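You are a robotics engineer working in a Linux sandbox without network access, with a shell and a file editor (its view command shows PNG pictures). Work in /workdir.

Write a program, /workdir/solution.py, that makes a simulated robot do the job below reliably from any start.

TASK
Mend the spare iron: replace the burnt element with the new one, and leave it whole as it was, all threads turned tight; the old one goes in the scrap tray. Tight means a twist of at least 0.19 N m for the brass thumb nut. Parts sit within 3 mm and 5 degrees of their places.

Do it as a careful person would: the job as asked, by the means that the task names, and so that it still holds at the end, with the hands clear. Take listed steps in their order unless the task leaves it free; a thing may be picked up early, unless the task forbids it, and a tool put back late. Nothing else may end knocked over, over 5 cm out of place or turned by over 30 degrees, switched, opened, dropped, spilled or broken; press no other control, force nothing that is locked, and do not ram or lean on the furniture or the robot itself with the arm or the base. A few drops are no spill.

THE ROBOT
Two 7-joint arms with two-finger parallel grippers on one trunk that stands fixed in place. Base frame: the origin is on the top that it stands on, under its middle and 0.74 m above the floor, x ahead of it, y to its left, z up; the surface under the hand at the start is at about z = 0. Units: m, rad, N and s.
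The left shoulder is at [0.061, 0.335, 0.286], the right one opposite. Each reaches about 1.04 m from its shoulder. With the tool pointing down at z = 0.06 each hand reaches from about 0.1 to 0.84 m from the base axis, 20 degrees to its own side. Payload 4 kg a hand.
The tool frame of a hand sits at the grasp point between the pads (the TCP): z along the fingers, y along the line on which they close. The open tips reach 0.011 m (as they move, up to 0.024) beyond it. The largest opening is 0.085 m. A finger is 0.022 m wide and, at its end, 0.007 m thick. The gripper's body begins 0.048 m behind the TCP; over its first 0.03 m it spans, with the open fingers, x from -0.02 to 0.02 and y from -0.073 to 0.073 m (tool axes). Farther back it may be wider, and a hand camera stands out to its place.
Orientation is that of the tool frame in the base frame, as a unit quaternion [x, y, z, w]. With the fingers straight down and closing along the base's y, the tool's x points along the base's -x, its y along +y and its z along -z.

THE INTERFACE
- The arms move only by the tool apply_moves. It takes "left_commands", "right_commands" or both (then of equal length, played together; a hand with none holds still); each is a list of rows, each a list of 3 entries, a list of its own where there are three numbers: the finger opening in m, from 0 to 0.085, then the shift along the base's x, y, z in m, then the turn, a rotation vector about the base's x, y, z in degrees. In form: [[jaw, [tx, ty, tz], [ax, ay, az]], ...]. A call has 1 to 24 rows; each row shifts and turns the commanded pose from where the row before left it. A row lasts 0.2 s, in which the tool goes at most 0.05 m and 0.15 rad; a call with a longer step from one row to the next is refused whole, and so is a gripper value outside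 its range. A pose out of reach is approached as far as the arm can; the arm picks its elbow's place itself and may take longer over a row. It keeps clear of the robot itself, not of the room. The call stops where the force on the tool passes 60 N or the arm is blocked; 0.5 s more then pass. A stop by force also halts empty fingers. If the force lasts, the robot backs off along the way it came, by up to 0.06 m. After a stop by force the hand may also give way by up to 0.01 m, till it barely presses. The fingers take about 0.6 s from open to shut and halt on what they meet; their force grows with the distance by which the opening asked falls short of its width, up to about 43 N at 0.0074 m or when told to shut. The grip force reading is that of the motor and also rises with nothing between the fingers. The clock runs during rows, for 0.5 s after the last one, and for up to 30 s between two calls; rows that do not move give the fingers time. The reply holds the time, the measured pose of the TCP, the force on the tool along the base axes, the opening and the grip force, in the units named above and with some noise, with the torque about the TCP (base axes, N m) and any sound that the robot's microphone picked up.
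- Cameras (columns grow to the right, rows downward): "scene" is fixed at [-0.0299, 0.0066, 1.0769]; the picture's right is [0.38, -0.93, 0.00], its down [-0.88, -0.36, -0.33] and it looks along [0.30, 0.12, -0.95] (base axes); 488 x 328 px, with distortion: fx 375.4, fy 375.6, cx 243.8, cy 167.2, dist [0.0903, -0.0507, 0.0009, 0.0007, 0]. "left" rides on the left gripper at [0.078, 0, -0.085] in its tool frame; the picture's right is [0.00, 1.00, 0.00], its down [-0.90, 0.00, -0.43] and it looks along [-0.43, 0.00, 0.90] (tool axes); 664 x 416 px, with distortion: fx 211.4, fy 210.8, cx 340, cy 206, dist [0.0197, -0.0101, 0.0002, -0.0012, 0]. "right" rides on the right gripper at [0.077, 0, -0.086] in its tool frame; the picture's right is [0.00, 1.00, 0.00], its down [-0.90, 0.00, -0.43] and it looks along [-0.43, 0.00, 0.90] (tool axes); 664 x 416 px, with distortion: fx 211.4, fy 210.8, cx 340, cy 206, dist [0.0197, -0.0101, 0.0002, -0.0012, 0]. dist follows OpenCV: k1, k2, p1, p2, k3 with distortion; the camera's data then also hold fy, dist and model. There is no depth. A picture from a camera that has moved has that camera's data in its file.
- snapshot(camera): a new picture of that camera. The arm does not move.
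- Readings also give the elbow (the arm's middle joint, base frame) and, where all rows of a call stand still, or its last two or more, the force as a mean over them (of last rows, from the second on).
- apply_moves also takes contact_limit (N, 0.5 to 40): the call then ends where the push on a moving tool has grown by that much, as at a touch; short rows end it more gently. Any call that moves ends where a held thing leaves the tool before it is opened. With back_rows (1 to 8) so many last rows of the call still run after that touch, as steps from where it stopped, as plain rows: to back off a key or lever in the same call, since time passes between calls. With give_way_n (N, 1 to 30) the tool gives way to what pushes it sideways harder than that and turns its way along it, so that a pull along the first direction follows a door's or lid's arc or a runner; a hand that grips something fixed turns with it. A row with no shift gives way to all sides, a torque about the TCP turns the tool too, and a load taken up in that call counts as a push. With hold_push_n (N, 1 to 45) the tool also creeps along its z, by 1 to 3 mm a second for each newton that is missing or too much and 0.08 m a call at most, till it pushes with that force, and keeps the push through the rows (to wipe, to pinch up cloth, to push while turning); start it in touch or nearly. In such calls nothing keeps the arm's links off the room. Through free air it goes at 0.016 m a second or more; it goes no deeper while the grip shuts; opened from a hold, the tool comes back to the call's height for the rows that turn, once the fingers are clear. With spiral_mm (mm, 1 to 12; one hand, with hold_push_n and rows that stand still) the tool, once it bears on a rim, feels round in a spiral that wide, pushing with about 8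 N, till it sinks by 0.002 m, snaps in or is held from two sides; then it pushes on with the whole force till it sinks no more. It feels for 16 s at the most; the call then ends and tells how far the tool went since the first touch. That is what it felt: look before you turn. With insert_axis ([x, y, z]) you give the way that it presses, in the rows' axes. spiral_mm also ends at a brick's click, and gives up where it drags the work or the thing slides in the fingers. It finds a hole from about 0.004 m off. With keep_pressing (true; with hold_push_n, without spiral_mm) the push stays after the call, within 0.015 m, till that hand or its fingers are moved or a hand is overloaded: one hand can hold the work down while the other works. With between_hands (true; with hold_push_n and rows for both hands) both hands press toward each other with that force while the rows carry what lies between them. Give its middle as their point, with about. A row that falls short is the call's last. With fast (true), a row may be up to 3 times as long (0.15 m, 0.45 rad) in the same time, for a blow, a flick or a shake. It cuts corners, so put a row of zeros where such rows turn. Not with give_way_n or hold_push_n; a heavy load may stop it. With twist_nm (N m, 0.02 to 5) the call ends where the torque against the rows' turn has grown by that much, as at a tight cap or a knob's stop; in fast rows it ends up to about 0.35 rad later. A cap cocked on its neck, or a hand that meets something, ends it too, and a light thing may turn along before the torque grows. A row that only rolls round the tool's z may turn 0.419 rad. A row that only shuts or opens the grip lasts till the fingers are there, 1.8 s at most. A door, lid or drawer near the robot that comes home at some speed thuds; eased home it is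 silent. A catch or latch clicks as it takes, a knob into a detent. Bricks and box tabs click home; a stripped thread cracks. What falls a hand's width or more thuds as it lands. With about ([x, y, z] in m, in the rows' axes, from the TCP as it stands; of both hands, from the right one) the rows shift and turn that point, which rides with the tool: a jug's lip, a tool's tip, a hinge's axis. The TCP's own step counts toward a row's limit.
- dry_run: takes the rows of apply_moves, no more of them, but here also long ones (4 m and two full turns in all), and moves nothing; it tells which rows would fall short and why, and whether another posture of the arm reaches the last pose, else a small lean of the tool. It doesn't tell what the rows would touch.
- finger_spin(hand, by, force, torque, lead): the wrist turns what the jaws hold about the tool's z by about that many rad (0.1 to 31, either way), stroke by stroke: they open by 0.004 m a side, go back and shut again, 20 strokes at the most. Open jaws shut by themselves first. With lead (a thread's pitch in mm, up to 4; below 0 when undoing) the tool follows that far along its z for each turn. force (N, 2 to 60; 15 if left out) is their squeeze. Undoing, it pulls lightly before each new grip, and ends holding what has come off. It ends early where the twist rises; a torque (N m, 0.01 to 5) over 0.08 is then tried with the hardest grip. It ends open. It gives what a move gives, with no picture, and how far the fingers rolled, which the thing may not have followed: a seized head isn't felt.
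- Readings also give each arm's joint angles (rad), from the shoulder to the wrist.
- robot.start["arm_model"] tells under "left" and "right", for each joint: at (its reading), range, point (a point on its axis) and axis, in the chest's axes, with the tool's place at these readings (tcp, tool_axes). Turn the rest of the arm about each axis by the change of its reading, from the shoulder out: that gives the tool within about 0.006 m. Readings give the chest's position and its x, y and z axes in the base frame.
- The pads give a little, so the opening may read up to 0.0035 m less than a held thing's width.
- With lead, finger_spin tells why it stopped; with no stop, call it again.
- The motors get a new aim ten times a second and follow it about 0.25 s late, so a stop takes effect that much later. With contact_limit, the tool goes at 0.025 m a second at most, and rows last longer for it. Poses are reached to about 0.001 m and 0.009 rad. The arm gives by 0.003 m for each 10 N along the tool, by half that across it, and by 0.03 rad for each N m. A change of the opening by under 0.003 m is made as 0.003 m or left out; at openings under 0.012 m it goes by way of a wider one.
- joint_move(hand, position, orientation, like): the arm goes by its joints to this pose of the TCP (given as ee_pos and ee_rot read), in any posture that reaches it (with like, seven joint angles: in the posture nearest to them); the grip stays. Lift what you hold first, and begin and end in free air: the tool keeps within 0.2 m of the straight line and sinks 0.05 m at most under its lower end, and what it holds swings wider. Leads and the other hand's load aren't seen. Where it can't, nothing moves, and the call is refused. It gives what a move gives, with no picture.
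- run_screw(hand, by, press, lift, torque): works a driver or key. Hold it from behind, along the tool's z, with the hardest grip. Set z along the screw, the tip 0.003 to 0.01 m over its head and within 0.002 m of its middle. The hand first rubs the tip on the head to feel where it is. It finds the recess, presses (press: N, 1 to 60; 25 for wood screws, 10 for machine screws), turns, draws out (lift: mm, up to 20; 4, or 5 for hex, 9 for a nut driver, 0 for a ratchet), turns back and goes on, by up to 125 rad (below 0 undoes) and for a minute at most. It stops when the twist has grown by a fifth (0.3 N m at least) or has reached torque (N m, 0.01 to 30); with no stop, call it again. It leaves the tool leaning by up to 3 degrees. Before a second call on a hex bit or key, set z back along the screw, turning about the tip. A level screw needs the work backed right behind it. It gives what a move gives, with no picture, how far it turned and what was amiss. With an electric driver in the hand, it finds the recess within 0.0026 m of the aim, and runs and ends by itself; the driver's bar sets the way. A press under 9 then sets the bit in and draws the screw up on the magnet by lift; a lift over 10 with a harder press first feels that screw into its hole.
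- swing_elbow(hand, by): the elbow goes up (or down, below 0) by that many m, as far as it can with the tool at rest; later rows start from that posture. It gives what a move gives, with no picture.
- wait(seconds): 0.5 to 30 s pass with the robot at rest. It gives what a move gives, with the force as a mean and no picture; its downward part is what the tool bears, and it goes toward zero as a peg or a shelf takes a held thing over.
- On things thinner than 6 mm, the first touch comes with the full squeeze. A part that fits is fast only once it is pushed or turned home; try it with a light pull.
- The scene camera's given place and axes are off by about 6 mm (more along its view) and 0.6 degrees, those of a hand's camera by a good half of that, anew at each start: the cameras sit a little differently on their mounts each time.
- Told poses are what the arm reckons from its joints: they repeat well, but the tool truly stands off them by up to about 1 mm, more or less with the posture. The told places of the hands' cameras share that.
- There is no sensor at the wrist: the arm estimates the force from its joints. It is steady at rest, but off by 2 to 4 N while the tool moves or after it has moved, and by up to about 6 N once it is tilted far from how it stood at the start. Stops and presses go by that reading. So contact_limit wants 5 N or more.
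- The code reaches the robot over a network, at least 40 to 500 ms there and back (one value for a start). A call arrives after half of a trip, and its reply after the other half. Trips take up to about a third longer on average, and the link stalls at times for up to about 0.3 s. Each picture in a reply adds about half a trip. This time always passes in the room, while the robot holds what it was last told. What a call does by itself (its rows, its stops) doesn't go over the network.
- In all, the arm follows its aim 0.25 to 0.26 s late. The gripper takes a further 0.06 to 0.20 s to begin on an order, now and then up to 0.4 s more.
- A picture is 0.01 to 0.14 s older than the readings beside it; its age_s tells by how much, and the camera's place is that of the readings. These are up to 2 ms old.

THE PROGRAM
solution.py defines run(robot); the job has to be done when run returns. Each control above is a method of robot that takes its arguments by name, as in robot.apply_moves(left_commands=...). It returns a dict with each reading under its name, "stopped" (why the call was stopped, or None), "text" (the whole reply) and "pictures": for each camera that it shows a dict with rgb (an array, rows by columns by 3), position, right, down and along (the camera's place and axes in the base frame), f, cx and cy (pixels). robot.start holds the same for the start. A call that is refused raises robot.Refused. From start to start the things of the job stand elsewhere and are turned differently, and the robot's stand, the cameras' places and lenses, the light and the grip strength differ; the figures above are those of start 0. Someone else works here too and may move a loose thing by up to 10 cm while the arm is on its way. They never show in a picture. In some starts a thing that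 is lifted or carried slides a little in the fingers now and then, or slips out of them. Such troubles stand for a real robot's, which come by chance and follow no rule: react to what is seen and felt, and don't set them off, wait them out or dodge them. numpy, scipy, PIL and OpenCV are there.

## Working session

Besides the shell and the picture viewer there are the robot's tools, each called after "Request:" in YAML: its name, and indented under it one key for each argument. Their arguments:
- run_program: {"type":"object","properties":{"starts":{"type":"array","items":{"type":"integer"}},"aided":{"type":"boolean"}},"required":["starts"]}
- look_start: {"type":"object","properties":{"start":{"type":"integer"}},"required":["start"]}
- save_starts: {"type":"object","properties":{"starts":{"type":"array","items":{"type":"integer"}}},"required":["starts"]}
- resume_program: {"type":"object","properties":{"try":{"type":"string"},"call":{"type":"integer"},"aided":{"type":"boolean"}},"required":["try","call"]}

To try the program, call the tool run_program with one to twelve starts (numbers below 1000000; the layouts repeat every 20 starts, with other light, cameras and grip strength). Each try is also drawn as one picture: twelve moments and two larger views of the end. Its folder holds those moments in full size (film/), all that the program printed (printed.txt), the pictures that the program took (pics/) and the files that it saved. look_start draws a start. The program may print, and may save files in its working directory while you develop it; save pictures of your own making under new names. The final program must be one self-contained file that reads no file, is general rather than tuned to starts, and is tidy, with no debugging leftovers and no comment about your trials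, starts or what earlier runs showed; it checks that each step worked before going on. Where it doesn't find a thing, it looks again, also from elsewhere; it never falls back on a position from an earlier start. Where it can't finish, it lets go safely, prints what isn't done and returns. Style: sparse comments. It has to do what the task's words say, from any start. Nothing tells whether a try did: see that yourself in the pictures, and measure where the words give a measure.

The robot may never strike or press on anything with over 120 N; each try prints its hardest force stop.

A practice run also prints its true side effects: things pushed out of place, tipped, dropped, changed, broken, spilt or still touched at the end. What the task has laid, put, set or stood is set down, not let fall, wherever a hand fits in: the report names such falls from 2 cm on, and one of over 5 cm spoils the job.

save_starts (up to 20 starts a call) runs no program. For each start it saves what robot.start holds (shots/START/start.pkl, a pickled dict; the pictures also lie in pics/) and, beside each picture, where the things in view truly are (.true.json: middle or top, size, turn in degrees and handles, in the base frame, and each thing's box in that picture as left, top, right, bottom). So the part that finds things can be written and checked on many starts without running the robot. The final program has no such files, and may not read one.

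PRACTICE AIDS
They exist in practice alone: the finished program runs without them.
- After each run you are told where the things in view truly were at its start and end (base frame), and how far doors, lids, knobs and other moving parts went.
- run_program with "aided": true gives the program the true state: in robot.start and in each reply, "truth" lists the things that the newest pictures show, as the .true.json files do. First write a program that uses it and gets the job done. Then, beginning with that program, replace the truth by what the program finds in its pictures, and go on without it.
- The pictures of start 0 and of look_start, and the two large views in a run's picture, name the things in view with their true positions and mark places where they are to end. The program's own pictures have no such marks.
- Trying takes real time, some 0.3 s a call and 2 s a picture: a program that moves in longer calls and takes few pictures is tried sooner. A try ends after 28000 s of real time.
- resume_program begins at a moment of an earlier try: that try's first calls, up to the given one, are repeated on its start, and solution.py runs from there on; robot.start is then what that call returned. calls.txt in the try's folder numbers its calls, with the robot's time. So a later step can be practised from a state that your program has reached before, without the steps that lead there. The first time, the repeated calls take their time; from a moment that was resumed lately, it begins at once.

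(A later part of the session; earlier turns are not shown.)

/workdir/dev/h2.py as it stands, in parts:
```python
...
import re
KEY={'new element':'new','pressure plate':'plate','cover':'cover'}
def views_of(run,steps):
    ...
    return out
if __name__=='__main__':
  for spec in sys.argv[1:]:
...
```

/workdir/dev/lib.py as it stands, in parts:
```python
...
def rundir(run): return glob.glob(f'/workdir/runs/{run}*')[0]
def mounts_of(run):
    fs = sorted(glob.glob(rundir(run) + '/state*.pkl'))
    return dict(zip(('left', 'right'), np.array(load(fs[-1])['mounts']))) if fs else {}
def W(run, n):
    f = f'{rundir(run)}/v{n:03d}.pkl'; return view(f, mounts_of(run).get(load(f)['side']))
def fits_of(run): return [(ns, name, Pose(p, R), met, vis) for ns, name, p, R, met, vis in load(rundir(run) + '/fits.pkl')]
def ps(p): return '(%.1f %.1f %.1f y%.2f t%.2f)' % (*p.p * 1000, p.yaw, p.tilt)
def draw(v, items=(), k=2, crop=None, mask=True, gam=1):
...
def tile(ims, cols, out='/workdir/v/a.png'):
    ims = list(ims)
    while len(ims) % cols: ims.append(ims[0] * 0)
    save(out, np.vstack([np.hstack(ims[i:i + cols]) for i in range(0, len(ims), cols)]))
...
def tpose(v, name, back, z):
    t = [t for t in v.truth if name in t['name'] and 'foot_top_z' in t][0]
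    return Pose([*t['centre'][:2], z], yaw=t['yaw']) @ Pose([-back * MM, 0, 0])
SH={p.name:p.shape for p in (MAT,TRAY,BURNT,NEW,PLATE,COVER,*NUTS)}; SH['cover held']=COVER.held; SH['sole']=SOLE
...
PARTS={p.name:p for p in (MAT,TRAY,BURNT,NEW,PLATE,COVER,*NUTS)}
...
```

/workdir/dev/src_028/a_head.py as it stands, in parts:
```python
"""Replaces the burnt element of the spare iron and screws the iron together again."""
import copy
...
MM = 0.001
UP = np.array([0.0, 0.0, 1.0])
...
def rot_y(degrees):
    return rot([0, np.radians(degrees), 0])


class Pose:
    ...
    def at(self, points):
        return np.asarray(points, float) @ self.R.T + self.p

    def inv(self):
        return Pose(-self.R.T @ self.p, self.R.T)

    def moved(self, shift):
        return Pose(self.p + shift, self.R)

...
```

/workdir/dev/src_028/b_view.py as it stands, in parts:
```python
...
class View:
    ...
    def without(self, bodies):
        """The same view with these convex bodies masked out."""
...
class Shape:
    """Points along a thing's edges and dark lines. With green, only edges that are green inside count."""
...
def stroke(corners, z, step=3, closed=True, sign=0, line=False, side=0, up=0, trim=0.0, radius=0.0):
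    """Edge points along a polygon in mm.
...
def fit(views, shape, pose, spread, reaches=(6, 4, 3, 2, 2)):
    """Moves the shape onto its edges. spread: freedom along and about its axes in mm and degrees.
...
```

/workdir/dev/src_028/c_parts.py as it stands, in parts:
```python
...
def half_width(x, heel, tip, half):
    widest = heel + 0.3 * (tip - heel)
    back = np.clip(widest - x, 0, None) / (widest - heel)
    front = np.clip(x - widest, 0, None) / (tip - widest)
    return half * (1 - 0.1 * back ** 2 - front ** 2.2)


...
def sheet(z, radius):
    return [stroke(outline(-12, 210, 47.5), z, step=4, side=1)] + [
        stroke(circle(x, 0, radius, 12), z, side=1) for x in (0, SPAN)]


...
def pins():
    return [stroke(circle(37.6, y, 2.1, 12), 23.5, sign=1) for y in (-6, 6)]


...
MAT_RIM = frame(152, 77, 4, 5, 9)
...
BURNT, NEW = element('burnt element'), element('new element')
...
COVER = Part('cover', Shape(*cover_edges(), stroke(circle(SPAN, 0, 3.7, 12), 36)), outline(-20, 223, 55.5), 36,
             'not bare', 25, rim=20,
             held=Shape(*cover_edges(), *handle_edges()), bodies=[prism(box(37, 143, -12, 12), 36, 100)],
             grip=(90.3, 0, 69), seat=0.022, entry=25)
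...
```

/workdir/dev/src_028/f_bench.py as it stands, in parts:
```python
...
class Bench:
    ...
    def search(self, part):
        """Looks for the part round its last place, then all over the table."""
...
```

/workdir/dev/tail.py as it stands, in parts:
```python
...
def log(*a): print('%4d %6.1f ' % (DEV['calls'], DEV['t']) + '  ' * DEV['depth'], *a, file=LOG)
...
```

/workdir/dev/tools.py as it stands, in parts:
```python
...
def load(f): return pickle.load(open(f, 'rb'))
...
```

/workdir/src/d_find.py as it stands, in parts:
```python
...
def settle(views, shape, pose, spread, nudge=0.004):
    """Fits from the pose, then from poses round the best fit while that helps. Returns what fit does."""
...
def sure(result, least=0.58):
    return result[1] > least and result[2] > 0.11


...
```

```bash
cd /workdir/dev && sed -i "s#^def rundir(run): .*#def rundir(run): return f'/workdir/runs/{run}' if os.path.isdir(f'/workdir/runs/{run}') else glob.glob(f'/workdir/runs/{run}*')[0]#" lib.py && python h2.py 025_13:6 025_4:6 025_6:6 026_10:6 027_28:6 029_105:6 029_108:6 027_39:7 027_21:8
```

```text
025_13:6
   60 (0, [0.28, -0.027, 0.098]) (280.0 72.6 85.5 y-89.98 t0.37) 0.93 
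   61 (0, [0.281, -0.024, 0.086]) (281.2 75.5 73.3 y-90.04 t0.08) 0.95 
   62 (0, [0.28, -0.025, 0.073]) (280.8 74.6 60.0 y-90.05 t0.09) 0.93 
   63 (0, [0.28, -0.025, 0.073]) (280.8 74.5 60.1 y-90.05 t0.08) 0.93 
   64 (0, [0.28, -0.025, 0.071]) (280.9 74.5 59.0 y-90.05 t0.09) 0.93 
   65 (0, [0.282, -0.025, 0.065]) (282.2 74.9 53.0 y-90.04 t0.16) 0.93 
   66 (0, [0.281, -0.025, 0.072]) (280.9 74.1 58.9 y-89.96 t0.18) 0.91 
   67 (0, [0.281, -0.024, 0.065]) (281.3 74.8 53.0 y-90.00 t0.24) 0.92 
   68 (0, [0.282, -0.024, 0.071]) (282.6 75.1 58.8 y-90.06 t0.39) 0.90 
   69 (0, [0.282, -0.025, 0.058]) (282.1 74.5 45.6 y-90.07 t0.16) 0.93 
025_4:6
   60 (5, [0.278, 0.074, 0.091]) (278.7 174.5 86.7 y-90.01 t1.90) 0.98 
   61 (3, [0.279, 0.073, 0.081]) (279.1 173.7 73.9 y-89.81 t0.75) 0.97 
   62 (2, [0.279, 0.073, 0.068]) (279.6 173.5 60.9 y-89.87 t1.40) 0.96 
   63 (2, [0.279, 0.073, 0.069]) (279.6 173.6 61.2 y-89.89 t2.15) 0.98 
   64 (1, [0.279, 0.073, 0.07]) (280.1 173.0 59.9 y-90.07 t0.73) 0.94 
   65 (0, [0.279, 0.072, 0.065]) (279.7 172.6 53.7 y-90.11 t0.48) 0.94 
   66 (0, [0.279, 0.072, 0.071]) (279.5 172.5 58.9 y-90.00 t0.19) 0.92 => (279.5 172.4 58.7 y-90.01 t0.71) 0.96
   67 (1, [0.279, 0.073, 0.063]) (279.5 172.7 50.4 y-90.08 t0.34) 0.94 
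   68 (1, [0.279, 0.072, 0.071]) (280.2 172.9 58.3 y-90.03 t0.17) 0.92 
   69 (0, [0.279, 0.072, 0.059]) (280.0 172.6 46.5 y-90.02 t0.09) 0.91 
025_6:6
   60 (0, [0.279, -0.026, 0.096]) (278.9 72.6 83.9 y-89.91 t1.14) 0.95 
   61 (1, [0.278, -0.024, 0.083]) (278.5 75.4 73.4 y-90.00 t0.38) 0.97 
   62 (1, [0.278, -0.024, 0.07]) (278.6 75.5 59.6 y-90.05 t0.85) 0.97 
   63 (1, [0.278, -0.024, 0.07]) (278.6 75.4 59.7 y-90.08 t0.95) 0.94 => (278.6 75.4 59.7 y-90.11 t0.93) 0.98
   64 (0, [0.278, -0.024, 0.071]) (278.5 75.3 59.0 y-90.05 t0.32) 0.98 
   65 (2, [0.278, -0.024, 0.062]) (278.2 74.8 46.6 y-90.10 t2.04) 0.94 
   66 (0, [0.279, -0.024, 0.07]) (279.1 75.2 58.3 y-90.11 t0.20) 0.95 
   67 (3, [0.278, -0.024, 0.061]) (278.8 75.1 45.9 y-90.16 t1.78) 0.97 
   68 (1, [0.279, -0.024, 0.071]) (278.8 75.0 58.4 y-89.58 t0.20) 0.95 
   69 (1, [0.279, -0.023, 0.057]) (278.7 76.3 44.9 y-89.54 t0.24) 0.93 
026_10:6
   100 (0, [0.279, -0.026, 0.097]) (279.7 75.0 85.4 y-89.60 t0.14) 0.97 
   101 (0, [0.278, -0.023, 0.084]) (278.2 77.5 72.7 y-89.55 t0.12) 0.96 
   102 (0, [0.278, -0.024, 0.071]) (278.7 77.1 59.9 y-89.53 t0.21) 0.92 => (278.7 77.2 59.9 y-89.56 t0.17) 0.95
   103 (0, [0.278, -0.024, 0.071]) (278.7 77.0 60.1 y-89.55 t0.18) 0.91 => (278.7 77.0 60.2 y-89.57 t0.16) 0.94
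   104 (0, [0.278, -0.024, 0.07]) (278.7 77.3 58.8 y-89.59 t0.08) 0.92 
   105 (0, [0.279, -0.024, 0.065]) (279.1 77.1 53.5 y-89.55 t0.13) 0.93 
   106 (0, [0.279, -0.023, 0.071]) (279.0 77.5 59.4 y-89.59 t0.04) 0.93 
   107 (0, [0.278, -0.024, 0.065]) (278.8 77.0 53.4 y-89.72 t0.36) 0.91 
   108 (0, [0.279, -0.024, 0.07]) (279.6 77.3 58.6 y-90.00 t0.24) 0.96 
   109 (0, [0.279, -0.024, 0.064]) (279.4 77.1 54.0 y-89.83 t0.27) 0.90 
   110 (0, [0.278, -0.023, 0.07]) (278.5 77.6 59.3 y-89.58 t0.13) 0.93 
   111 (0, [0.278, -0.024, 0.065]) (278.2 76.7 54.2 y-89.63 t0.17) 0.92 
   112 (0, [0.278, -0.024, 0.07]) (278.6 76.7 59.1 y-89.75 t0.14) 0.92 
   113 (0, [0.278, -0.024, 0.065]) (278.2 76.7 54.1 y-89.62 t0.05) 0.92 
   114 (0, [0.278, -0.024, 0.07]) (278.4 76.8 59.4 y-89.66 t0.07) 0.93 
   115 (0, [0.278, -0.023, 0.057]) (278.2 77.6 45.8 y-89.56 t0.26) 0.93 
027_28:6
   79 (0, [0.232, -0.129, 0.098]) (231.5 -28.5 86.3 y-90.07 t0.27) 0.84 
   80 (0, [0.23, -0.128, 0.085]) (230.3 -27.0 72.7 y-90.15 t0.17) 0.79 
   81 (0, [0.231, -0.128, 0.073]) (230.6 -33.5 59.3 y-90.13 t1.39) 0.80 
   82 (0, [0.231, -0.128, 0.073]) (230.4 -33.5 59.3 y-90.04 t1.44) 0.83 
   83 (2, [0.229, -0.123, 0.075]) (229.4 -29.0 58.3 y-90.28 t0.42) 0.84 
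   84 (6, [0.23, -0.122, 0.067]) (230.5 -30.0 47.2 y-90.55 t3.07) 0.86 
   85 (3, [0.23, -0.119, 0.074]) (229.9 -19.1 58.2 y-89.96 t2.24) 0.75 => (230.2 -19.0 58.0 y-90.06 t2.31) 0.80
   86 (2, [0.231, -0.127, 0.061]) (230.3 -27.3 45.9 y-89.85 t1.70) 0.73 => (230.4 -27.2 45.5 y-89.89 t1.93) 0.81
   87 (1, [0.231, -0.127, 0.072]) (230.0 -26.7 59.3 y-89.88 t0.33) 0.74 => (229.9 -26.6 59.1 y-89.83 t0.35) 0.79
   88 (3, [0.231, -0.127, 0.061]) (230.3 -27.9 45.4 y-89.65 t1.59) 0.75 => (230.7 -27.3 43.4 y-89.88 t2.74) 0.79
   89 (1, [0.23, -0.126, 0.072]) (231.4 -27.1 59.6 y-90.61 t0.13) 0.67 => (231.3 -26.4 57.6 y-90.57 t1.03) 0.76
   90 (1, [0.23, -0.126, 0.059]) (229.3 -26.2 46.7 y-89.81 t0.02) 0.81 
029_105:6
   62 (0, [0.279, 0.026, 0.097]) (278.6 124.0 85.3 y-90.13 t0.89) 0.91 
   63 (1, [0.277, 0.026, 0.087]) (276.3 123.0 72.7 y-89.59 t0.62) 0.94 
   64 (1, [0.278, 0.026, 0.073]) (277.3 123.2 60.2 y-89.73 t0.08) 0.96 
   65 (1, [0.278, 0.026, 0.074]) (277.2 123.2 60.3 y-89.72 t0.08) 0.98 
   66 (1, [0.278, 0.026, 0.072]) (277.3 123.5 59.2 y-89.73 t0.11) 0.95 
   67 (2, [0.277, 0.025, 0.063]) (275.9 122.9 47.6 y-89.19 t1.47) 0.90 
   68 (1, [0.277, 0.026, 0.073]) (276.9 123.3 59.4 y-89.88 t0.19) 0.91 
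   69 (2, [0.278, 0.026, 0.062]) (276.6 123.3 47.5 y-89.34 t1.43) 0.89 
   70 (1, [0.277, 0.025, 0.072]) (276.0 123.0 58.3 y-89.28 t0.43) 0.92 
   71 (2, [0.278, 0.026, 0.062]) (276.7 123.3 46.1 y-89.37 t1.72) 0.88 
   72 (1, [0.277, 0.025, 0.071]) (277.3 123.1 58.1 y-89.98 t0.29) 0.94 
   73 (0, [0.277, 0.025, 0.059]) (276.6 123.5 45.4 y-89.92 t0.26) 0.90 
029_108:6
   60 (0, [0.23, -0.128, 0.097]) (229.9 -28.8 85.1 y-90.25 t0.25) 0.75 
   61 (0, [0.23, -0.128, 0.084]) (229.6 -28.3 72.3 y-89.81 t0.15) 0.75 
   62 (0, [0.23, -0.128, 0.072]) (229.6 -21.8 58.8 y-89.80 t2.82) 0.77 
   63 (1, [0.229, -0.134, 0.083]) (228.9 -26.5 72.1 y-90.28 t0.69) 0.79 
   64 (0, [0.23, -0.136, 0.079]) (228.9 -36.0 67.3 y-89.98 t0.08) 0.75 => (228.9 -36.2 67.9 y-89.99 t0.42) 0.80
   65 (0, [0.231, -0.127, 0.085]) (230.2 -26.9 73.7 y-89.93 t0.15) 0.76 
   66 (0, [0.231, -0.127, 0.079]) (230.0 -27.1 67.6 y-89.99 t0.13) 0.78 
   67 (0, [0.229, -0.127, 0.085]) (228.0 -27.7 73.4 y-89.94 t0.15) 0.78 
   68 (0, [0.229, -0.127, 0.079]) (228.0 -27.1 67.6 y-89.96 t0.07) 0.78 
   69 (0, [0.23, -0.128, 0.085]) (229.2 -28.8 73.4 y-89.95 t0.20) 0.79 
   70 (0, [0.23, -0.128, 0.071]) (228.8 -28.5 60.0 y-89.94 t0.09) 0.79 
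   71 (0, [0.23, -0.128, 0.071]) (228.9 -28.6 60.2 y-89.98 t0.21) 0.75 => (228.8 -28.6 60.1 y-89.94 t0.15) 0.80
   72 (0, [0.23, -0.128, 0.071]) (228.7 -28.6 58.8 y-89.94 t0.31) 0.71 => (228.6 -28.5 58.7 y-89.91 t0.40) 0.80
   73 (0, [0.23, -0.129, 0.058]) (228.8 -28.9 46.0 y-89.90 t0.45) 0.73 => (228.9 -28.9 45.9 y-89.92 t0.46) 0.80
027_39:7
   112 (0, [0.279, -0.029, 0.096]) (279.7 71.2 84.4 y-89.56 t0.21) 0.83 
   113 (0, [0.28, -0.028, 0.085]) (280.2 72.1 73.5 y-89.61 t0.13) 0.83 
   114 (0, [0.279, -0.028, 0.071]) (279.0 72.9 60.4 y-89.48 t0.28) 0.80 
   115 (0, [0.279, -0.028, 0.071]) (278.8 72.8 60.5 y-89.48 t0.29) 0.82 
   116 (0, [0.28, -0.028, 0.07]) (281.3 72.3 58.0 y-90.08 t0.19) 0.84 
   117 (3, [0.279, -0.028, 0.061]) (280.0 71.5 44.3 y-89.79 t3.19) 0.77 
   118 (0, [0.279, -0.028, 0.07]) (280.0 72.0 59.1 y-89.82 t0.18) 0.77 
   119 (4, [0.28, -0.028, 0.06]) (280.3 71.3 41.7 y-89.82 t3.97) 0.76 
   120 (0, [0.28, -0.028, 0.07]) (280.0 71.9 58.7 y-89.40 t0.27) 0.81 => (280.0 71.9 58.7 y-89.42 t0.27) 0.84
   121 (0, [0.279, -0.027, 0.057]) (279.3 72.8 45.6 y-89.44 t0.27) 0.76 
027_21:8
   107 (0, [0.279, -0.128, 0.134]) (278.7 -26.5 84.8 y-89.97 t0.11) 0.88 
   108 (0, [0.278, -0.128, 0.097]) (278.5 -26.7 48.0 y-89.92 t0.03) 0.91 
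   109 (0, [0.279, -0.128, 0.093]) (279.0 -26.8 43.7 y-89.94 t0.09) 0.88 
   110 (0, [0.279, -0.128, 0.097]) (279.0 -26.4 47.7 y-89.93 t0.10) 0.93 
   111 (0, [0.278, -0.128, 0.093]) (277.8 -26.9 43.4 y-89.46 t0.19) 0.90 
   112 (0, [0.279, -0.128, 0.097]) (279.0 -26.6 48.1 y-89.74 t0.17) 0.91 
   113 (1, [0.279, -0.128, 0.084]) (278.8 -27.4 33.9 y-89.79 t0.54) 0.87 
   114 (1, [0.279, -0.128, 0.084]) (278.9 -27.3 34.0 y-89.78 t0.49) 0.89 
   115 (0, [0.279, -0.128, 0.084]) (279.1 -26.9 34.6 y-89.82 t0.12) 0.89 
   116 (0, [0.279, -0.128, 0.072]) (278.9 -26.8 22.5 y-89.87 t0.16) 0.92 
```

```bash
cd /workdir/dev && grep -A22 "===== 6" ../runs/029_start108/log.txt | grep -E "plan|settle" | cut -c1-200; grep -E "settle \[v6[1-4]\]" ../runs/029_start108/log.txt | cut -c1-200;  grep -E "settle \[v8[0-5]\]" ../runs/027_start28/log.txt | cut -c1-200
cat > t1.py <<'E'
from lib import *
def best(run,n):
    fs=[f for f in fits_of(run) if f[0]==[n]]; b=fs[0]
    for f in fs:
        if f[3]>b[3]+0.03: b=f
    return draw(W(run,n),[(SH[b[1]],b[2])],k=3,crop=(200,20,480,400))
tile([best('029_start108',61),best('029_start108',62),best('027_start28',80),best('027_start28',81)],4)
E
python t1.py
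```

```text
 226  430.7  plan new element [(230.8 -28.0 20.2 y-90.20 t0.00)] [0 180] range(-20, 31, 5) -> [right (41.6 -0.0 31.0 y180.00 t165.00) (230.8 -28.0 20.2 y-90.20 t0.00) True]
 231  440.6    settle [v55] new element (199.8 -391.5 0.4 y-42.70 t0.01) d [0.4 0.6 0.4] [-0.01 -0.01  0.07] met 0.89 vis 0.73
 233  444.3    settle [v56] new element (199.8 -391.2 0.7 y-42.71 t0.03) d [-0.2  0.2  0.3] [-0.01  0.03 -0.01] met 0.85 vis 0.62
 237  449.2    settle [v57] new element (200.1 -391.3 40.4 y-42.62 t0.35) d [0.1 0.  0. ] [0.02 0.28 0.06] met 0.80 vis 0.51
 244  458.6    settle [v58 v59] sole (229.2 -27.6 21.2 y-90.00 t0.01) d [-0.4 -1.6  1. ] [-0.01 -0.01  0.2 ] met 1.00 vis 0.24
 247  460.4    settle [v61] new element (229.6 -28.3 72.3 y-89.81 t0.15) d [-0.3  0.3 -0.9] [0.01 0.02 0.1 ] met 0.75 vis 0.47
 250  463.1    settle [v62] new element (229.6 -21.8 58.8 y-89.80 t2.82) d [-6.   0.2 -1.4] [ 0.01 -2.58  0.03] met 0.77 vis 0.37
 254  467.2    settle [v63] new element (228.9 -26.5 72.1 y-90.28 t0.69) d [-0.8 -0.2 -0.9] [ 0.   -0.73 -0.23] met 0.79 vis 0.48
 259  472.1    settle [v64] new element (228.9 -36.0 67.3 y-89.98 t0.08) d [ 8.  -0.   0.1] [0.   0.27 0.03] met 0.75 vis 0.46
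 331  588.0    settle [v80] new element (230.3 -27.0 72.7 y-90.15 t0.17) d [ 0.  -0.2 -0.3] [ 0.  -0.1 -0.1] met 0.79 vis 0.43
 334  590.1    settle [v81] new element (230.6 -33.5 59.3 y-90.13 t1.39) d [ 6.3  0.2 -0.9] [0.   1.23 0.02] met 0.80 vis 0.28
 335  590.1    settle [v82] new element (230.4 -33.5 59.3 y-90.04 t1.44) d [-0.1 -0.2 -0. ] [-0.    0.05  0.09] met 0.83 vis 0.27
 338  592.4    settle [v83] new element (229.4 -29.0 58.3 y-90.28 t0.42) d [ 0.   0.2 -0.2] [ 0.    0.01 -0.12] met 0.84 vis 0.26
 341  594.4    settle [v84] new element (230.5 -30.0 47.2 y-90.55 t3.07) d [1.4 0.5 1.3] [ 0.02 -2.4  -0.62] met 0.86 vis 0.31
 343  595.7    settle [v85] new element (229.9 -19.1 58.2 y-89.96 t2.24) d [-6.2 -0.2 -2. ] [ 0.02 -2.77  0.1 ] met 0.75 vis 0.37
```

View /workdir/v/a.png

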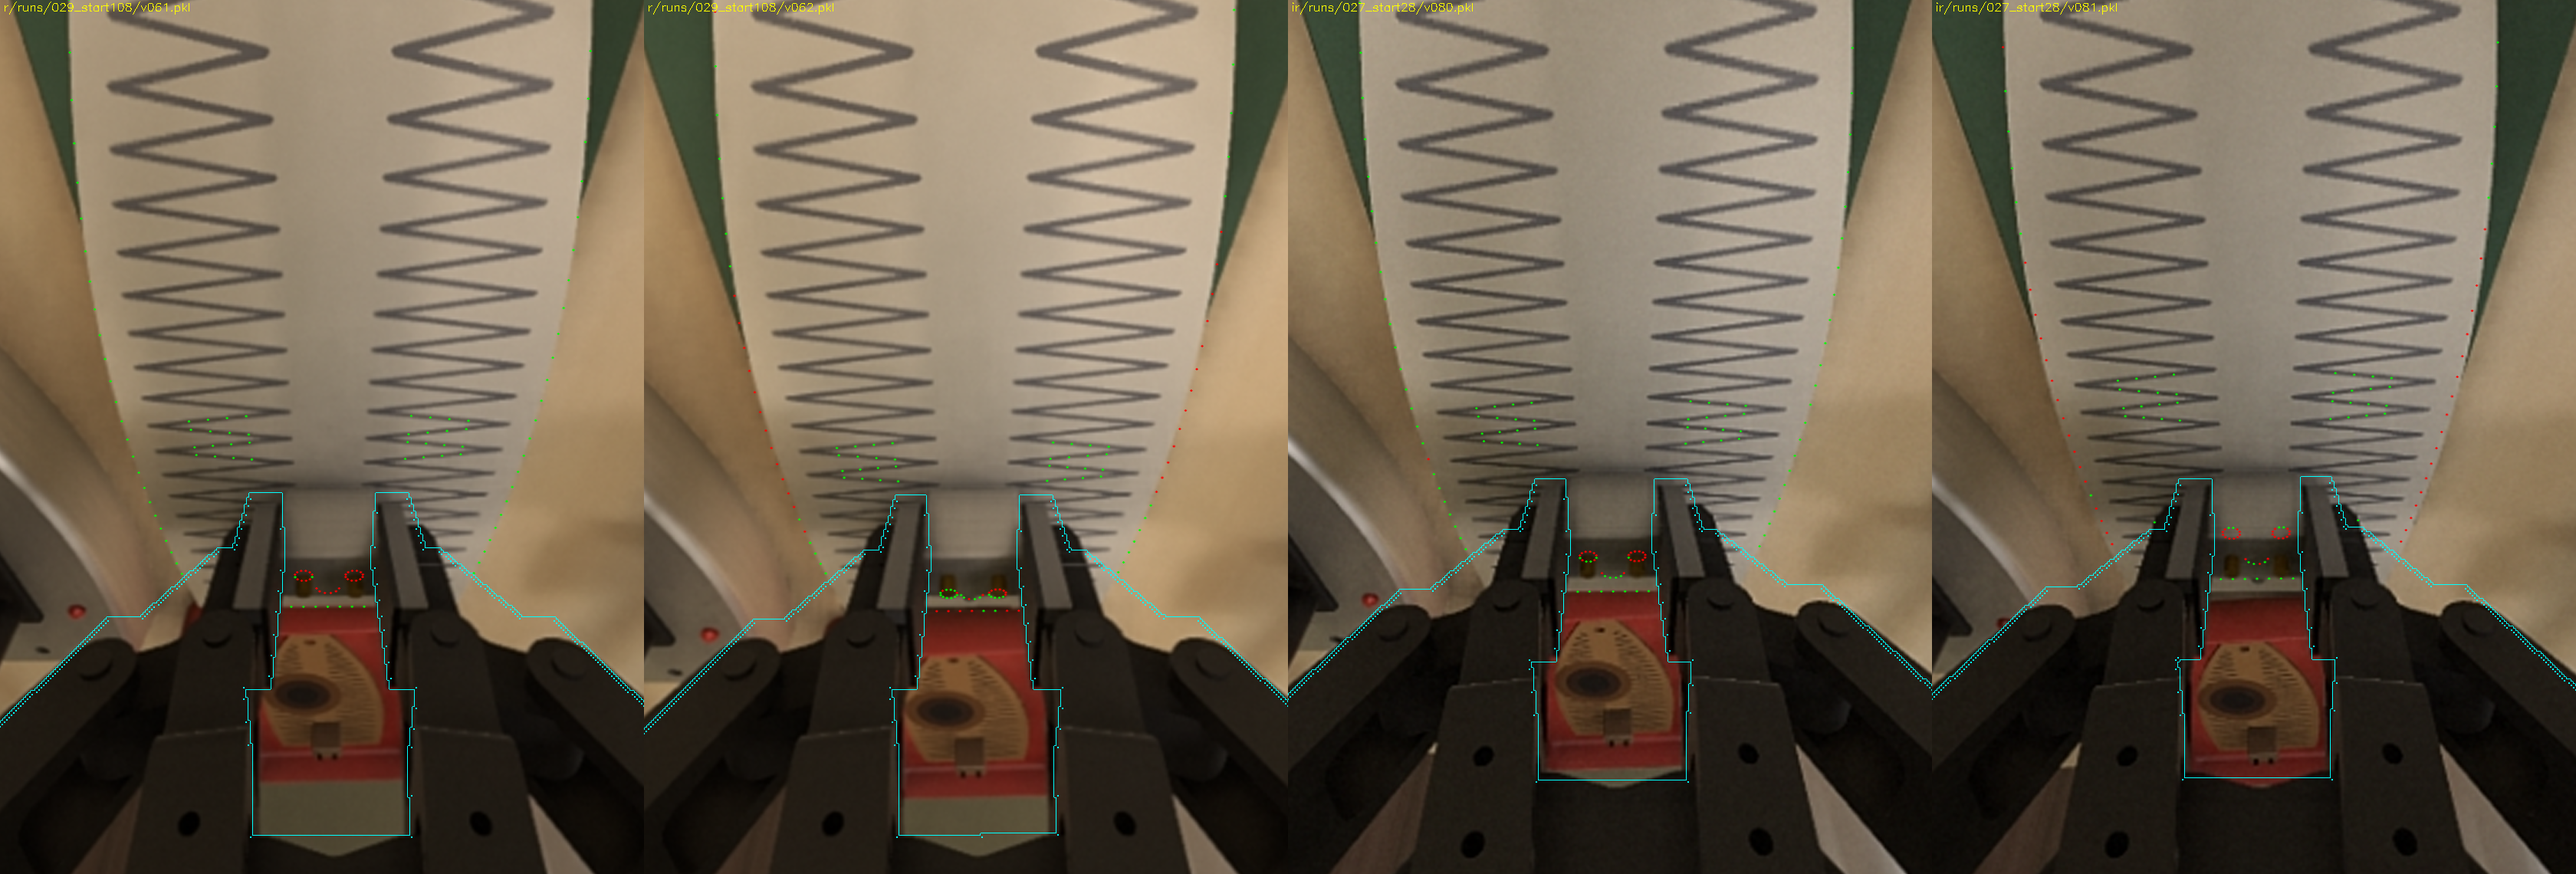

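```bash
cd /workdir/dev && cat > t1.py <<'E'
from lib import *
def wires2():
    k = np.arange(47)
    x = -5.07 + 4.01 * k
    y = np.where(k % 2, 7.7, half_width(x, -12, 210, 47.5) - 4.3)
    return [stroke(list(zip(x, side * y)), 3, step=5, closed=False, line=True, trim=0.25) for side in (1, -1)]
S=Shape(*sheet(3,3.75),*wires2(),*pins())
def best(run,n):
    fs=[f for f in fits_of(run) if f[0]==[n]]; b=fs[0]
    for f in fs:
        if f[3]>b[3]+0.03: b=f
    v=W(run,n); r=fit([v],S,b[2],(3,2,2,.1,3,1),(2,2)); print(ps(b[2]),ps(r[0]),r[1:])
    return draw(v,[(S,r[0])],k=3,crop=(200,0,480,416))
tile([best('029_start108',61),best('029_start108',55),best('029_start102',57),best('029_start102',63)],4)
E
python t1.py
```

```text
(229.6 -28.3 72.3 y-89.81 t0.15) (229.4 -28.2 72.1 y-89.73 t0.24) (np.float32(0.86956453), 0.6137931034482759)
(199.8 -391.5 0.4 y-42.70 t0.01) (199.7 -391.5 0.3 y-42.67 t0.05) (np.float32(0.94318444), 0.832183908045977)
(308.6 -427.8 0.2 y-148.48 t0.02) (308.5 -427.8 0.1 y-148.46 t0.04) (np.float32(0.88907826), 0.8781609195402299)
(227.2 -30.3 73.3 y-90.03 t0.19) (227.1 -30.2 73.2 y-89.99 t0.22) (np.float32(0.82832617), 0.535632183908046)
```

View /workdir/v/a.png

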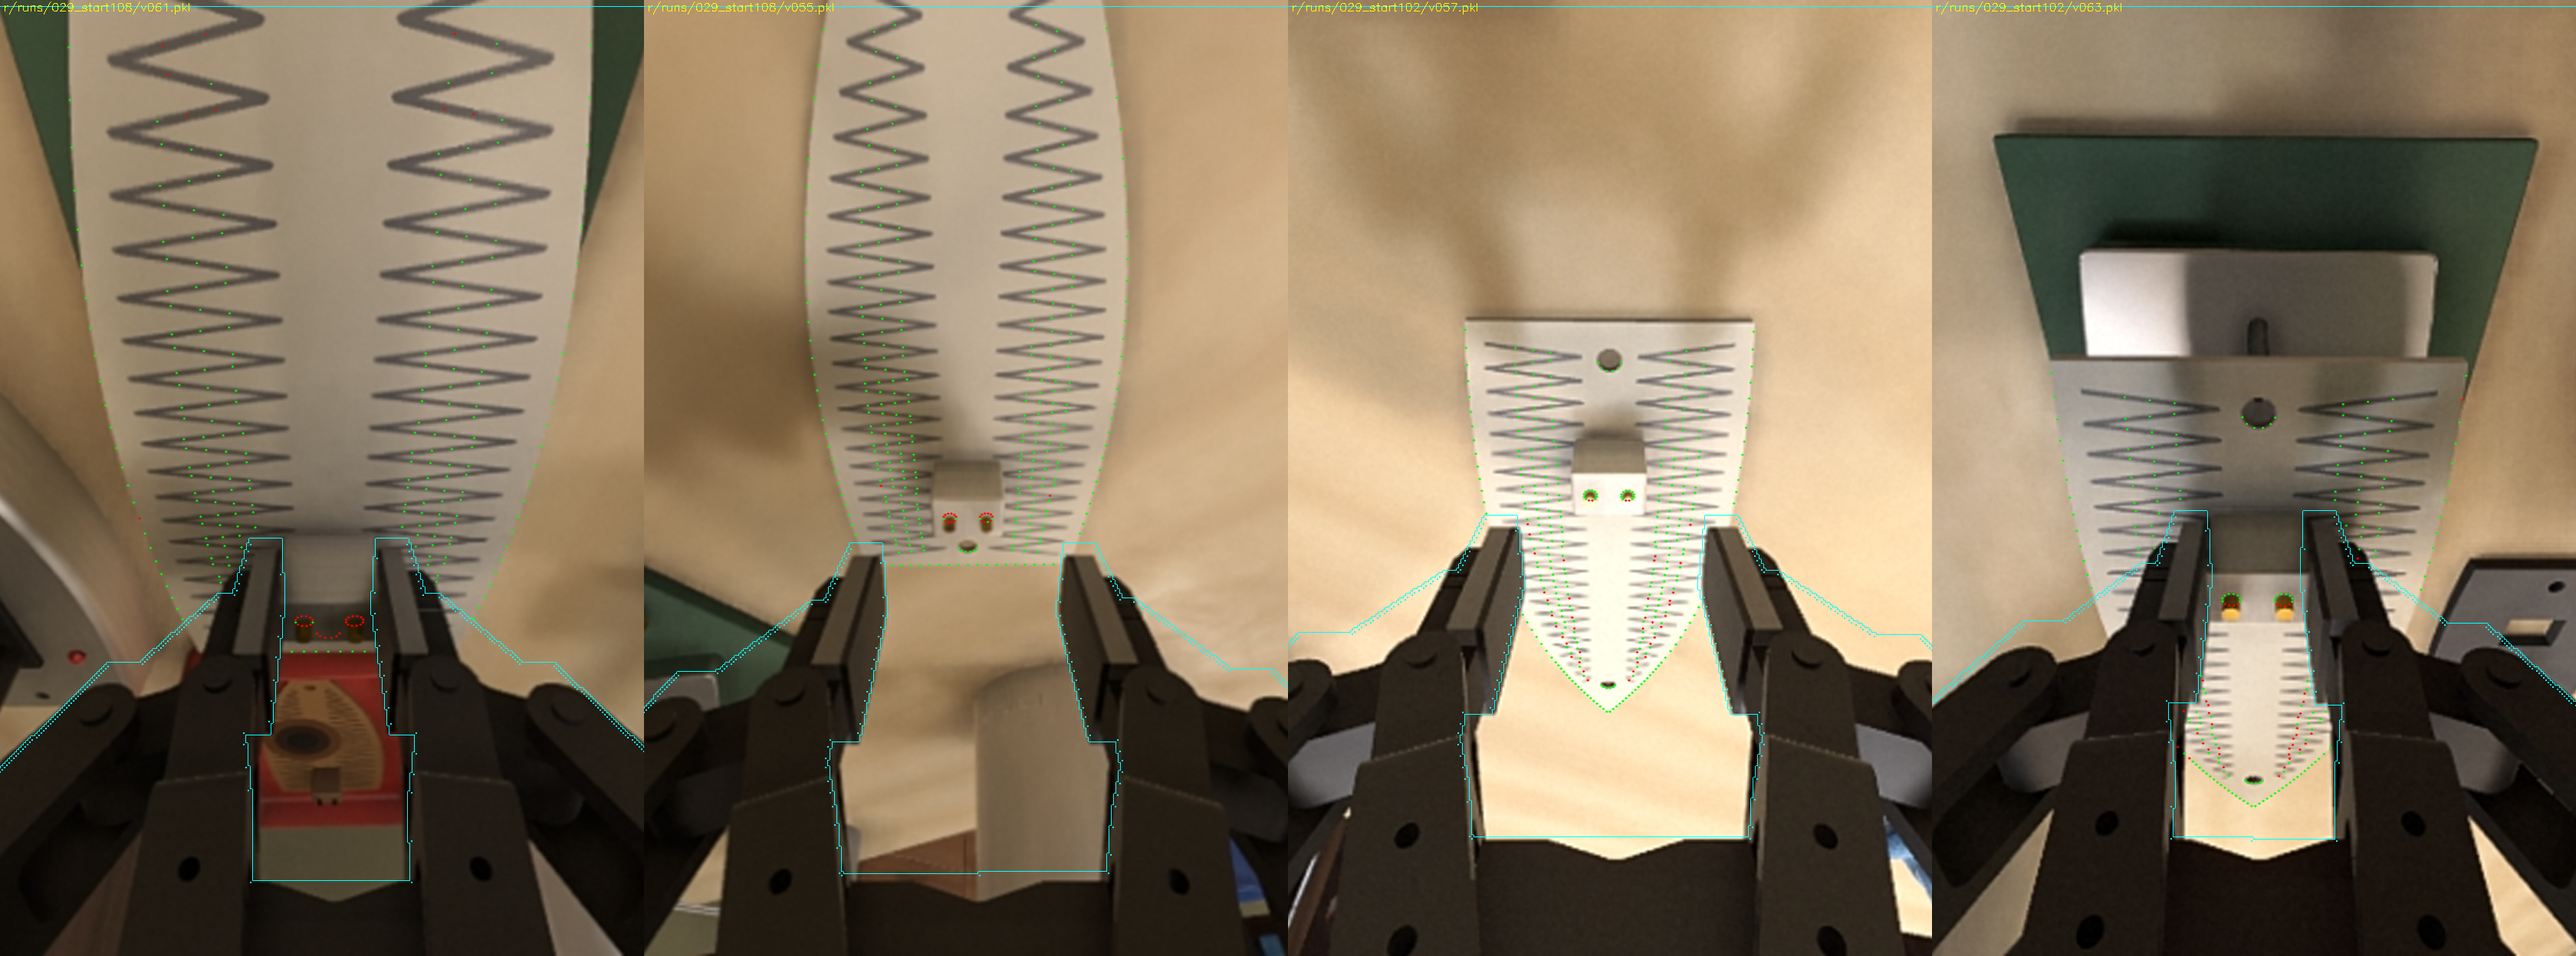

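```bash
cd /workdir/dev && nproc && cat > h3.py <<'E'
"""replays the hold checks of aided runs with variants, against the truth"""
from lib import *
import re, multiprocessing as mp, time
cv2.setNumThreads(1)
KEY={'new element':'new','pressure plate':'plate','cover':'cover','burnt element':'burnt'}
CENTRE={'new element':(99,0,12.5),'burnt element':(99,0,12.5),'pressure plate':(99,0,13),'cover':(101.5,0,49)}
def sequences(run):
    L=open(rundir(run)+'/log.txt').read().split('\n'); out=[]; cur=None; part=None; grip=None
    for l in L:
        m=re.search(r' take (left|right) (.*?) \((\S+) (\S+) (\S+) y(\S+) t(\S+)\)',l)
        if m: part=m[2]; cur=None
        if re.search(r' lift (left|right)',l) and part in KEY: cur=[]; out.append((part,cur))
        if ' release ' in l or ' search ' in l or '=====' in l or 'DROP' in l: cur=None
        m=re.search(r'settle \[v(\d+)\] (.*?) \(',l)
        if m and cur is not None and m[2].startswith(part) and int(m[1]) not in cur: cur.append(int(m[1]))
    return [o for o in out if o[1]]
def old(view,part,pose):
    spread = (3, 2, 2, 3 if part is COVER else 0.1, 3, 1)
    result = None, 0, 0
    for slide in np.array([0, 1, 2, 3, -1]) * 0.007:
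        if result[1] < 0.72:
            other = settle([view], part.held, pose.moved(-slide * UP), spread, 0.003)
            result = other if other[1] > result[1] + 0.03 else result
    return result
def make(reaches,enough,margin,slides,pitches,tight=(3,2,2),shape=None):
    def new(view,part,pose):
        spread = (3, 2, 2, 3 if part is COVER else 0.1, 3, 1); S=shape if shape and part is NEW else part.held
        best = fit([view], S, pose, spread, tight)
        for slide in slides:
            for pitch in pitches:
                if best[1] < enough:
                    start=(pose@Pose(part.grip,rot_y(pitch))@Pose(-part.grip)).moved(-slide*MM*UP)
                    other = fit([view], S, start, spread, reaches)
                    if other[1] > best[1] + margin: best=other
        return best
    return new
exec(open('/workdir/dev/h3v.py').read())
def job(run):
    F=fits_of(run); out=[]; mat=load(sorted(glob.glob(rundir(run)+'/state*.pkl'))[0])['where']['mat']; mat=Pose(mat[0],np.array(mat[1]))
    for name,ns in sequences(run):
        part=PARTS[name]; views=[W(run,n) for n in ns]
        prev=[f for f in F if f[1].startswith(name) and max(f[0])<ns[0] and f[3]>0.5]
        if not prev: continue
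        v0=W(run,max(prev[-1][0])); first=v0.tool.inv()@prev[-1][2]
        for key,method in METHODS.items():
            hold=first
            for n,v in zip(ns,views):
                t=[t for t in v.truth or [] if KEY[name] in t['name'] and 'foot_top_z' in t]
                t0=time.process_time(); pose,met,vis=method(v.without(mat.at(bar) for bar in MAT_RIM),part,v.tool@hold); t0=time.process_time()-t0
                if sure((pose,met,vis)): hold=v.tool.inv()@pose
                if t: out.append((key,run,name,n,pose.R.T@(pose.at(np.array(CENTRE[name])*MM)-t[0]['centre'])*1e3,pose.tilt-t[0]['tilt'],met,vis,t0,v.opening))
    return out
if __name__=='__main__':
    runs=[f.split('/')[3] for f in sorted(glob.glob('/workdir/runs/%s_*/fits.pkl'%sys.argv[1])) if glob.glob(f[:-8]+'state*.pkl')]
    R=[r for o in mp.Pool(4).map(job,runs,1) for r in o]; pickle.dump(R,open('/workdir/dev/h3.pkl','wb'))
    for name in KEY:
        for key in METHODS:
            r=[x for x in R if x[0]==key and x[2]==name and x[9]>0.005]; e=np.array([x[4] for x in r]); med=np.median(e,0); e=e-med; tl=np.array([x[5] for x in r]); met=np.array([x[6] for x in r])
            bad=[x for x,a,b in zip(r,e,tl) if x[6]>0.58 and (abs(a).max()>3 or abs(b)>1.7)]
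            print('%-14s %-6s n %d med %s mad %s met %.2f unsure %d bad %d t %.2f'%(name,key,len(r),med.round(1),abs(e).mean(0).round(2),met.mean(),(met<=0.58).sum(),len(bad),np.mean([x[8] for x in r])),' '.join('%s:%d'%(x[1].replace('start',''),x[3]) for x in bad[:9]), '| U',' '.join('%s:%d'%(x[1].replace('start',''),x[3]) for x in r if x[6]<=0.58)[:100])
E
cat > h3v.py <<'E'
METHODS=dict(old=old,
 a=make((6,4,3,2,2),0.8,0.04,(0,4,8,12,16,20,-5),(0,-2,2,-4,4)),
 b=make((4,3,2,2),0.8,0.04,(0,4,8,12,16,20,-5),(0,-2,2,-4,4)))
E
export OMP_NUM_THREADS=1 OPENBLAS_NUM_THREADS=1; time python h3.py "02[5679]"
```

```text
2
new element    old    n 303 med [-0.5  0.2  0.5] mad [0.77 0.56 0.82] met 0.90 unsure 0 bad 21 t 0.03 025_18:60 025_4:60 025_4:61 025_5:68 027_28:83 027_28:89 027_34:113 027_34:116 027_34:117 | U 
new element    a      n 303 med [-0.4  0.2  0.5] mad [0.67 0.56 0.72] met 0.90 unsure 0 bad 9 t 0.03 025_18:60 025_4:60 025_5:68 027_28:86 027_34:113 027_34:114 027_34:115 027_34:116 027_34:117 | U 
new element    b      n 303 med [-0.4  0.2  0.5] mad [0.66 0.56 0.69] met 0.90 unsure 0 bad 8 t 0.03 025_18:60 025_4:60 025_5:68 027_34:113 027_34:114 027_34:115 027_34:116 027_34:117 | U 
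pressure plate old    n 341 med [0.1 0.1 0.4] mad [0.76 0.61 0.48] met 0.84 unsure 0 bad 2 t 0.06 027_26:122 029_110:81 | U 
pressure plate a      n 341 med [0.1 0.1 0.4] mad [0.72 0.59 0.51] met 0.84 unsure 0 bad 4 t 0.08 026_5:210 026_5:211 026_5:212 029_105:83 | U 
pressure plate b      n 341 med [0.1 0.1 0.4] mad [0.72 0.59 0.49] met 0.84 unsure 0 bad 3 t 0.06 026_5:211 026_5:212 029_105:83 | U 
cover          old    n 331 med [ 0.2  0.1 -0.9] mad [0.73 0.57 0.46] met 0.89 unsure 0 bad 0 t 0.01  | U 
cover          a      n 331 med [ 0.2  0.1 -0.9] mad [0.73 0.57 0.46] met 0.89 unsure 0 bad 0 t 0.01  | U 
cover          b      n 331 med [ 0.2  0.1 -0.9] mad [0.73 0.57 0.46] met 0.89 unsure 0 bad 0 t 0.01  | U 
burnt element  old    n 78 med [-0.2  0.   0.6] mad [0.87 0.58 0.86] met 0.86 unsure 0 bad 6 t 0.05 025_18:51 025_18:53 025_3:66 025_3:68 026_9:86 029_110:53 | U 
burnt element  a      n 78 med [-0.2  0.   0.6] mad [0.62 0.58 0.67] met 0.86 unsure 0 bad 2 t 0.05 025_3:66 025_3:68 | U 
burnt element  b      n 78 med [-0.2  0.   0.6] mad [0.62 0.58 0.67] met 0.86 unsure 0 bad 2 t 0.04 025_3:66 025_3:68 | U 
real	1m8.770s
user	2m6.512s
sys	0m1.375s
```

```bash
cd /workdir/dev && cat > t1.py <<'E'
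from lib import *
R=load('/workdir/dev/h3.pkl')
for run,a,b in (('025_start18',57,62),('025_start4',57,62),('025_start5',65,70),('027_start34',108,118),('026_start5',205,213),('029_start105',79,85),('025_start3',64,69)):
    print(run)
    for n in range(a,b+1):
        r=[x for x in R if x[1]==run and x[3]==n]
        if r:
            t=[t for t in W(run,n).truth if r[0][2].split()[0] in t['name'] and 'foot_top_z' in t]
            print('  ',n,r[0][2],t and t[0]['tilt'],' | '.join('%s %s %.1f m%.2f v%.2f'%(x[0],x[4].round(1),x[5],x[6],x[7]) for x in r if x[0]!='a'))
E
python t1.py
```

```text
025_start18
   57 new element 0 old [ 0.1 -1.  -0.5] 0.2 m0.96 v0.39 | b [ 0.1 -1.  -0.5] 0.3 m0.96 v0.39
   60 new element 4 old [-0.6 -0.   4.3] -2.5 m0.90 v0.29 | b [-0.6 -0.   4.3] -2.5 m0.90 v0.29
   61 new element 3 old [-0.8 -0.1  1.7] -0.6 m0.90 v0.31 | b [-0.8 -0.1  1.7] -0.7 m0.92 v0.31
   62 new element 1 old [-0.7 -0.3  0.9] -0.0 m0.95 v0.39 | b [-0.7 -0.3  0.9] -0.0 m0.95 v0.39
025_start4
   57 new element 0 old [-0.7  1.1  1. ] 0.2 m0.91 v0.38 | b [-0.7  1.1  1. ] 0.2 m0.90 v0.38
   60 new element 5 old [-1.2  0.6  4.8] -3.1 m0.96 v0.30 | b [-1.2  0.6  4.8] -3.1 m0.96 v0.30
   61 new element 3 old [-1.7  0.4  3.8] -1.9 m0.96 v0.29 | b [-1.7  0.4  3.1] -1.4 m0.97 v0.28
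   62 new element 2 old [-1.3  0.7  2.7] -0.5 m0.96 v0.34 | b [-1.3  0.7  2.5] -0.3 m0.96 v0.34
025_start5
   65 new element 0 old [-0.3 -0.   0.6] 0.4 m0.87 v0.38 | b [-0.3 -0.   0.6] 0.4 m0.87 v0.38
   68 new element 3 old [-0.4 -0.3  2.9] -2.1 m1.00 v0.30 | b [-0.4 -0.3  2.9] -2.0 m1.00 v0.30
   69 new element 2 old [ 0.1 -0.5  1.7] -0.7 m0.99 v0.29 | b [ 0.1 -0.5  1.7] -0.7 m0.99 v0.29
   70 new element 1 old [-0.1 -0.3 -0.1] 0.2 m0.98 v0.36 | b [-0.2 -0.2  0.1] 0.1 m0.99 v0.35
027_start34
   110 new element 0 old [ 0.1 -0.5  0.5] 0.4 m0.97 v0.40 | b [ 0.1 -0.6  0.6] 0.3 m0.98 v0.40
   113 new element 3 old [ 1.1 -0.4  3. ] -1.8 m0.92 v0.36 | b [ 1.1 -0.4  3.2] -1.9 m0.90 v0.35
   114 new element 2 old [1.4 0.1 3.2] -1.3 m0.93 v0.31 | b [1.5 0.1 3.8] -1.7 m0.92 v0.31
   115 new element 2 old [ 1.3 -0.3  3.5] -1.5 m0.89 v0.35 | b [ 1.3 -0.3  3.7] -1.6 m0.90 v0.35
   116 new element 2 old [ 1.3 -0.3  3.7] -1.6 m0.92 v0.35 | b [ 1.3 -0.2  3.9] -1.7 m0.90 v0.35
   117 new element 2 old [ 1.2 -0.3  3. ] -1.8 m0.91 v0.36 | b [ 1.2 -0.3  2.9] -1.7 m0.94 v0.36
   118 new element 2 old [ 1.4 -0.5  0.3] -0.2 m0.94 v0.43 | b [ 1.4 -0.5  0.3] -0.3 m0.95 v0.42
026_start5
   205 pressure plate 0 old [0.9 0.1 0. ] 0.0 m0.88 v0.59 | b [0.9 0.1 0. ] 0.0 m0.88 v0.59
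   208 pressure plate 0 old [ 1.2 -0.2  0.4] 0.1 m0.82 v0.48 | b [ 1.2 -0.2  0.5] 0.2 m0.79 v0.48
   209 pressure plate 0 old [ 1.2 -0.5 -0.4] 0.2 m0.83 v0.47 | b [ 1.2 -0.4 -0.4] 0.2 m0.83 v0.47
   210 pressure plate 0 old [ 1.8 -1.4  0.9] 0.6 m0.78 v0.49 | b [ 1.7 -1.4  0.7] 0.5 m0.80 v0.49
   211 pressure plate 0 old [ 1.8 -1.4  1.2] 0.7 m0.75 v0.49 | b [ 1.8 -0.9  8.4] 3.2 m0.81 v0.38
   212 pressure plate 0 old [ 1.9 -1.   0.8] 0.4 m0.73 v0.50 | b [ 2.  -0.6  8.6] 3.8 m0.81 v0.36
   213 pressure plate 1 old [ 0.6 -0.5  0. ] -0.1 m0.74 v0.55 | b [ 0.6 -0.5  0. ] -0.1 m0.74 v0.55
029_start105
   80 pressure plate 0 old [1.3 0.2 0.5] 0.3 m0.85 v0.53 | b [1.3 0.2 0.5] 0.3 m0.85 v0.53
   81 pressure plate 0 old [ 1.5 -0.2 -0.6] 0.3 m0.83 v0.40 | b [ 1.5 -0.2 -0.6] 0.3 m0.83 v0.40
   82 pressure plate 0 old [1.8 0.  0.7] 0.4 m0.73 v0.46 | b [1.5 0.1 0.3] 0.3 m0.77 v0.46
   83 pressure plate 0 old [1.5 0.2 0.4] 0.3 m0.80 v0.47 | b [1.7 0.2 8.2] 3.5 m0.80 v0.35
   84 pressure plate 0 old [ 1.7 -0.4 -0.3] 0.3 m0.82 v0.50 | b [ 1.8 -0.4 -0.2] 0.3 m0.84 v0.50
   85 pressure plate 0 old [ 0.7  0.4 -0.3] 0.3 m0.81 v0.55 | b [ 0.7  0.4 -0.3] 0.3 m0.80 v0.55
025_start3
   66 burnt element 3 old [0.2 1.2 8.4] -0.8 m0.82 v0.31 | b [0.4 1.2 6.3] -2.1 m0.86 v0.31
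   68 burnt element 4 old [0.5 0.8 7.3] -3.5 m0.80 v0.41 | b [0.2 1.  3.8] -1.7 m0.82 v0.46
```

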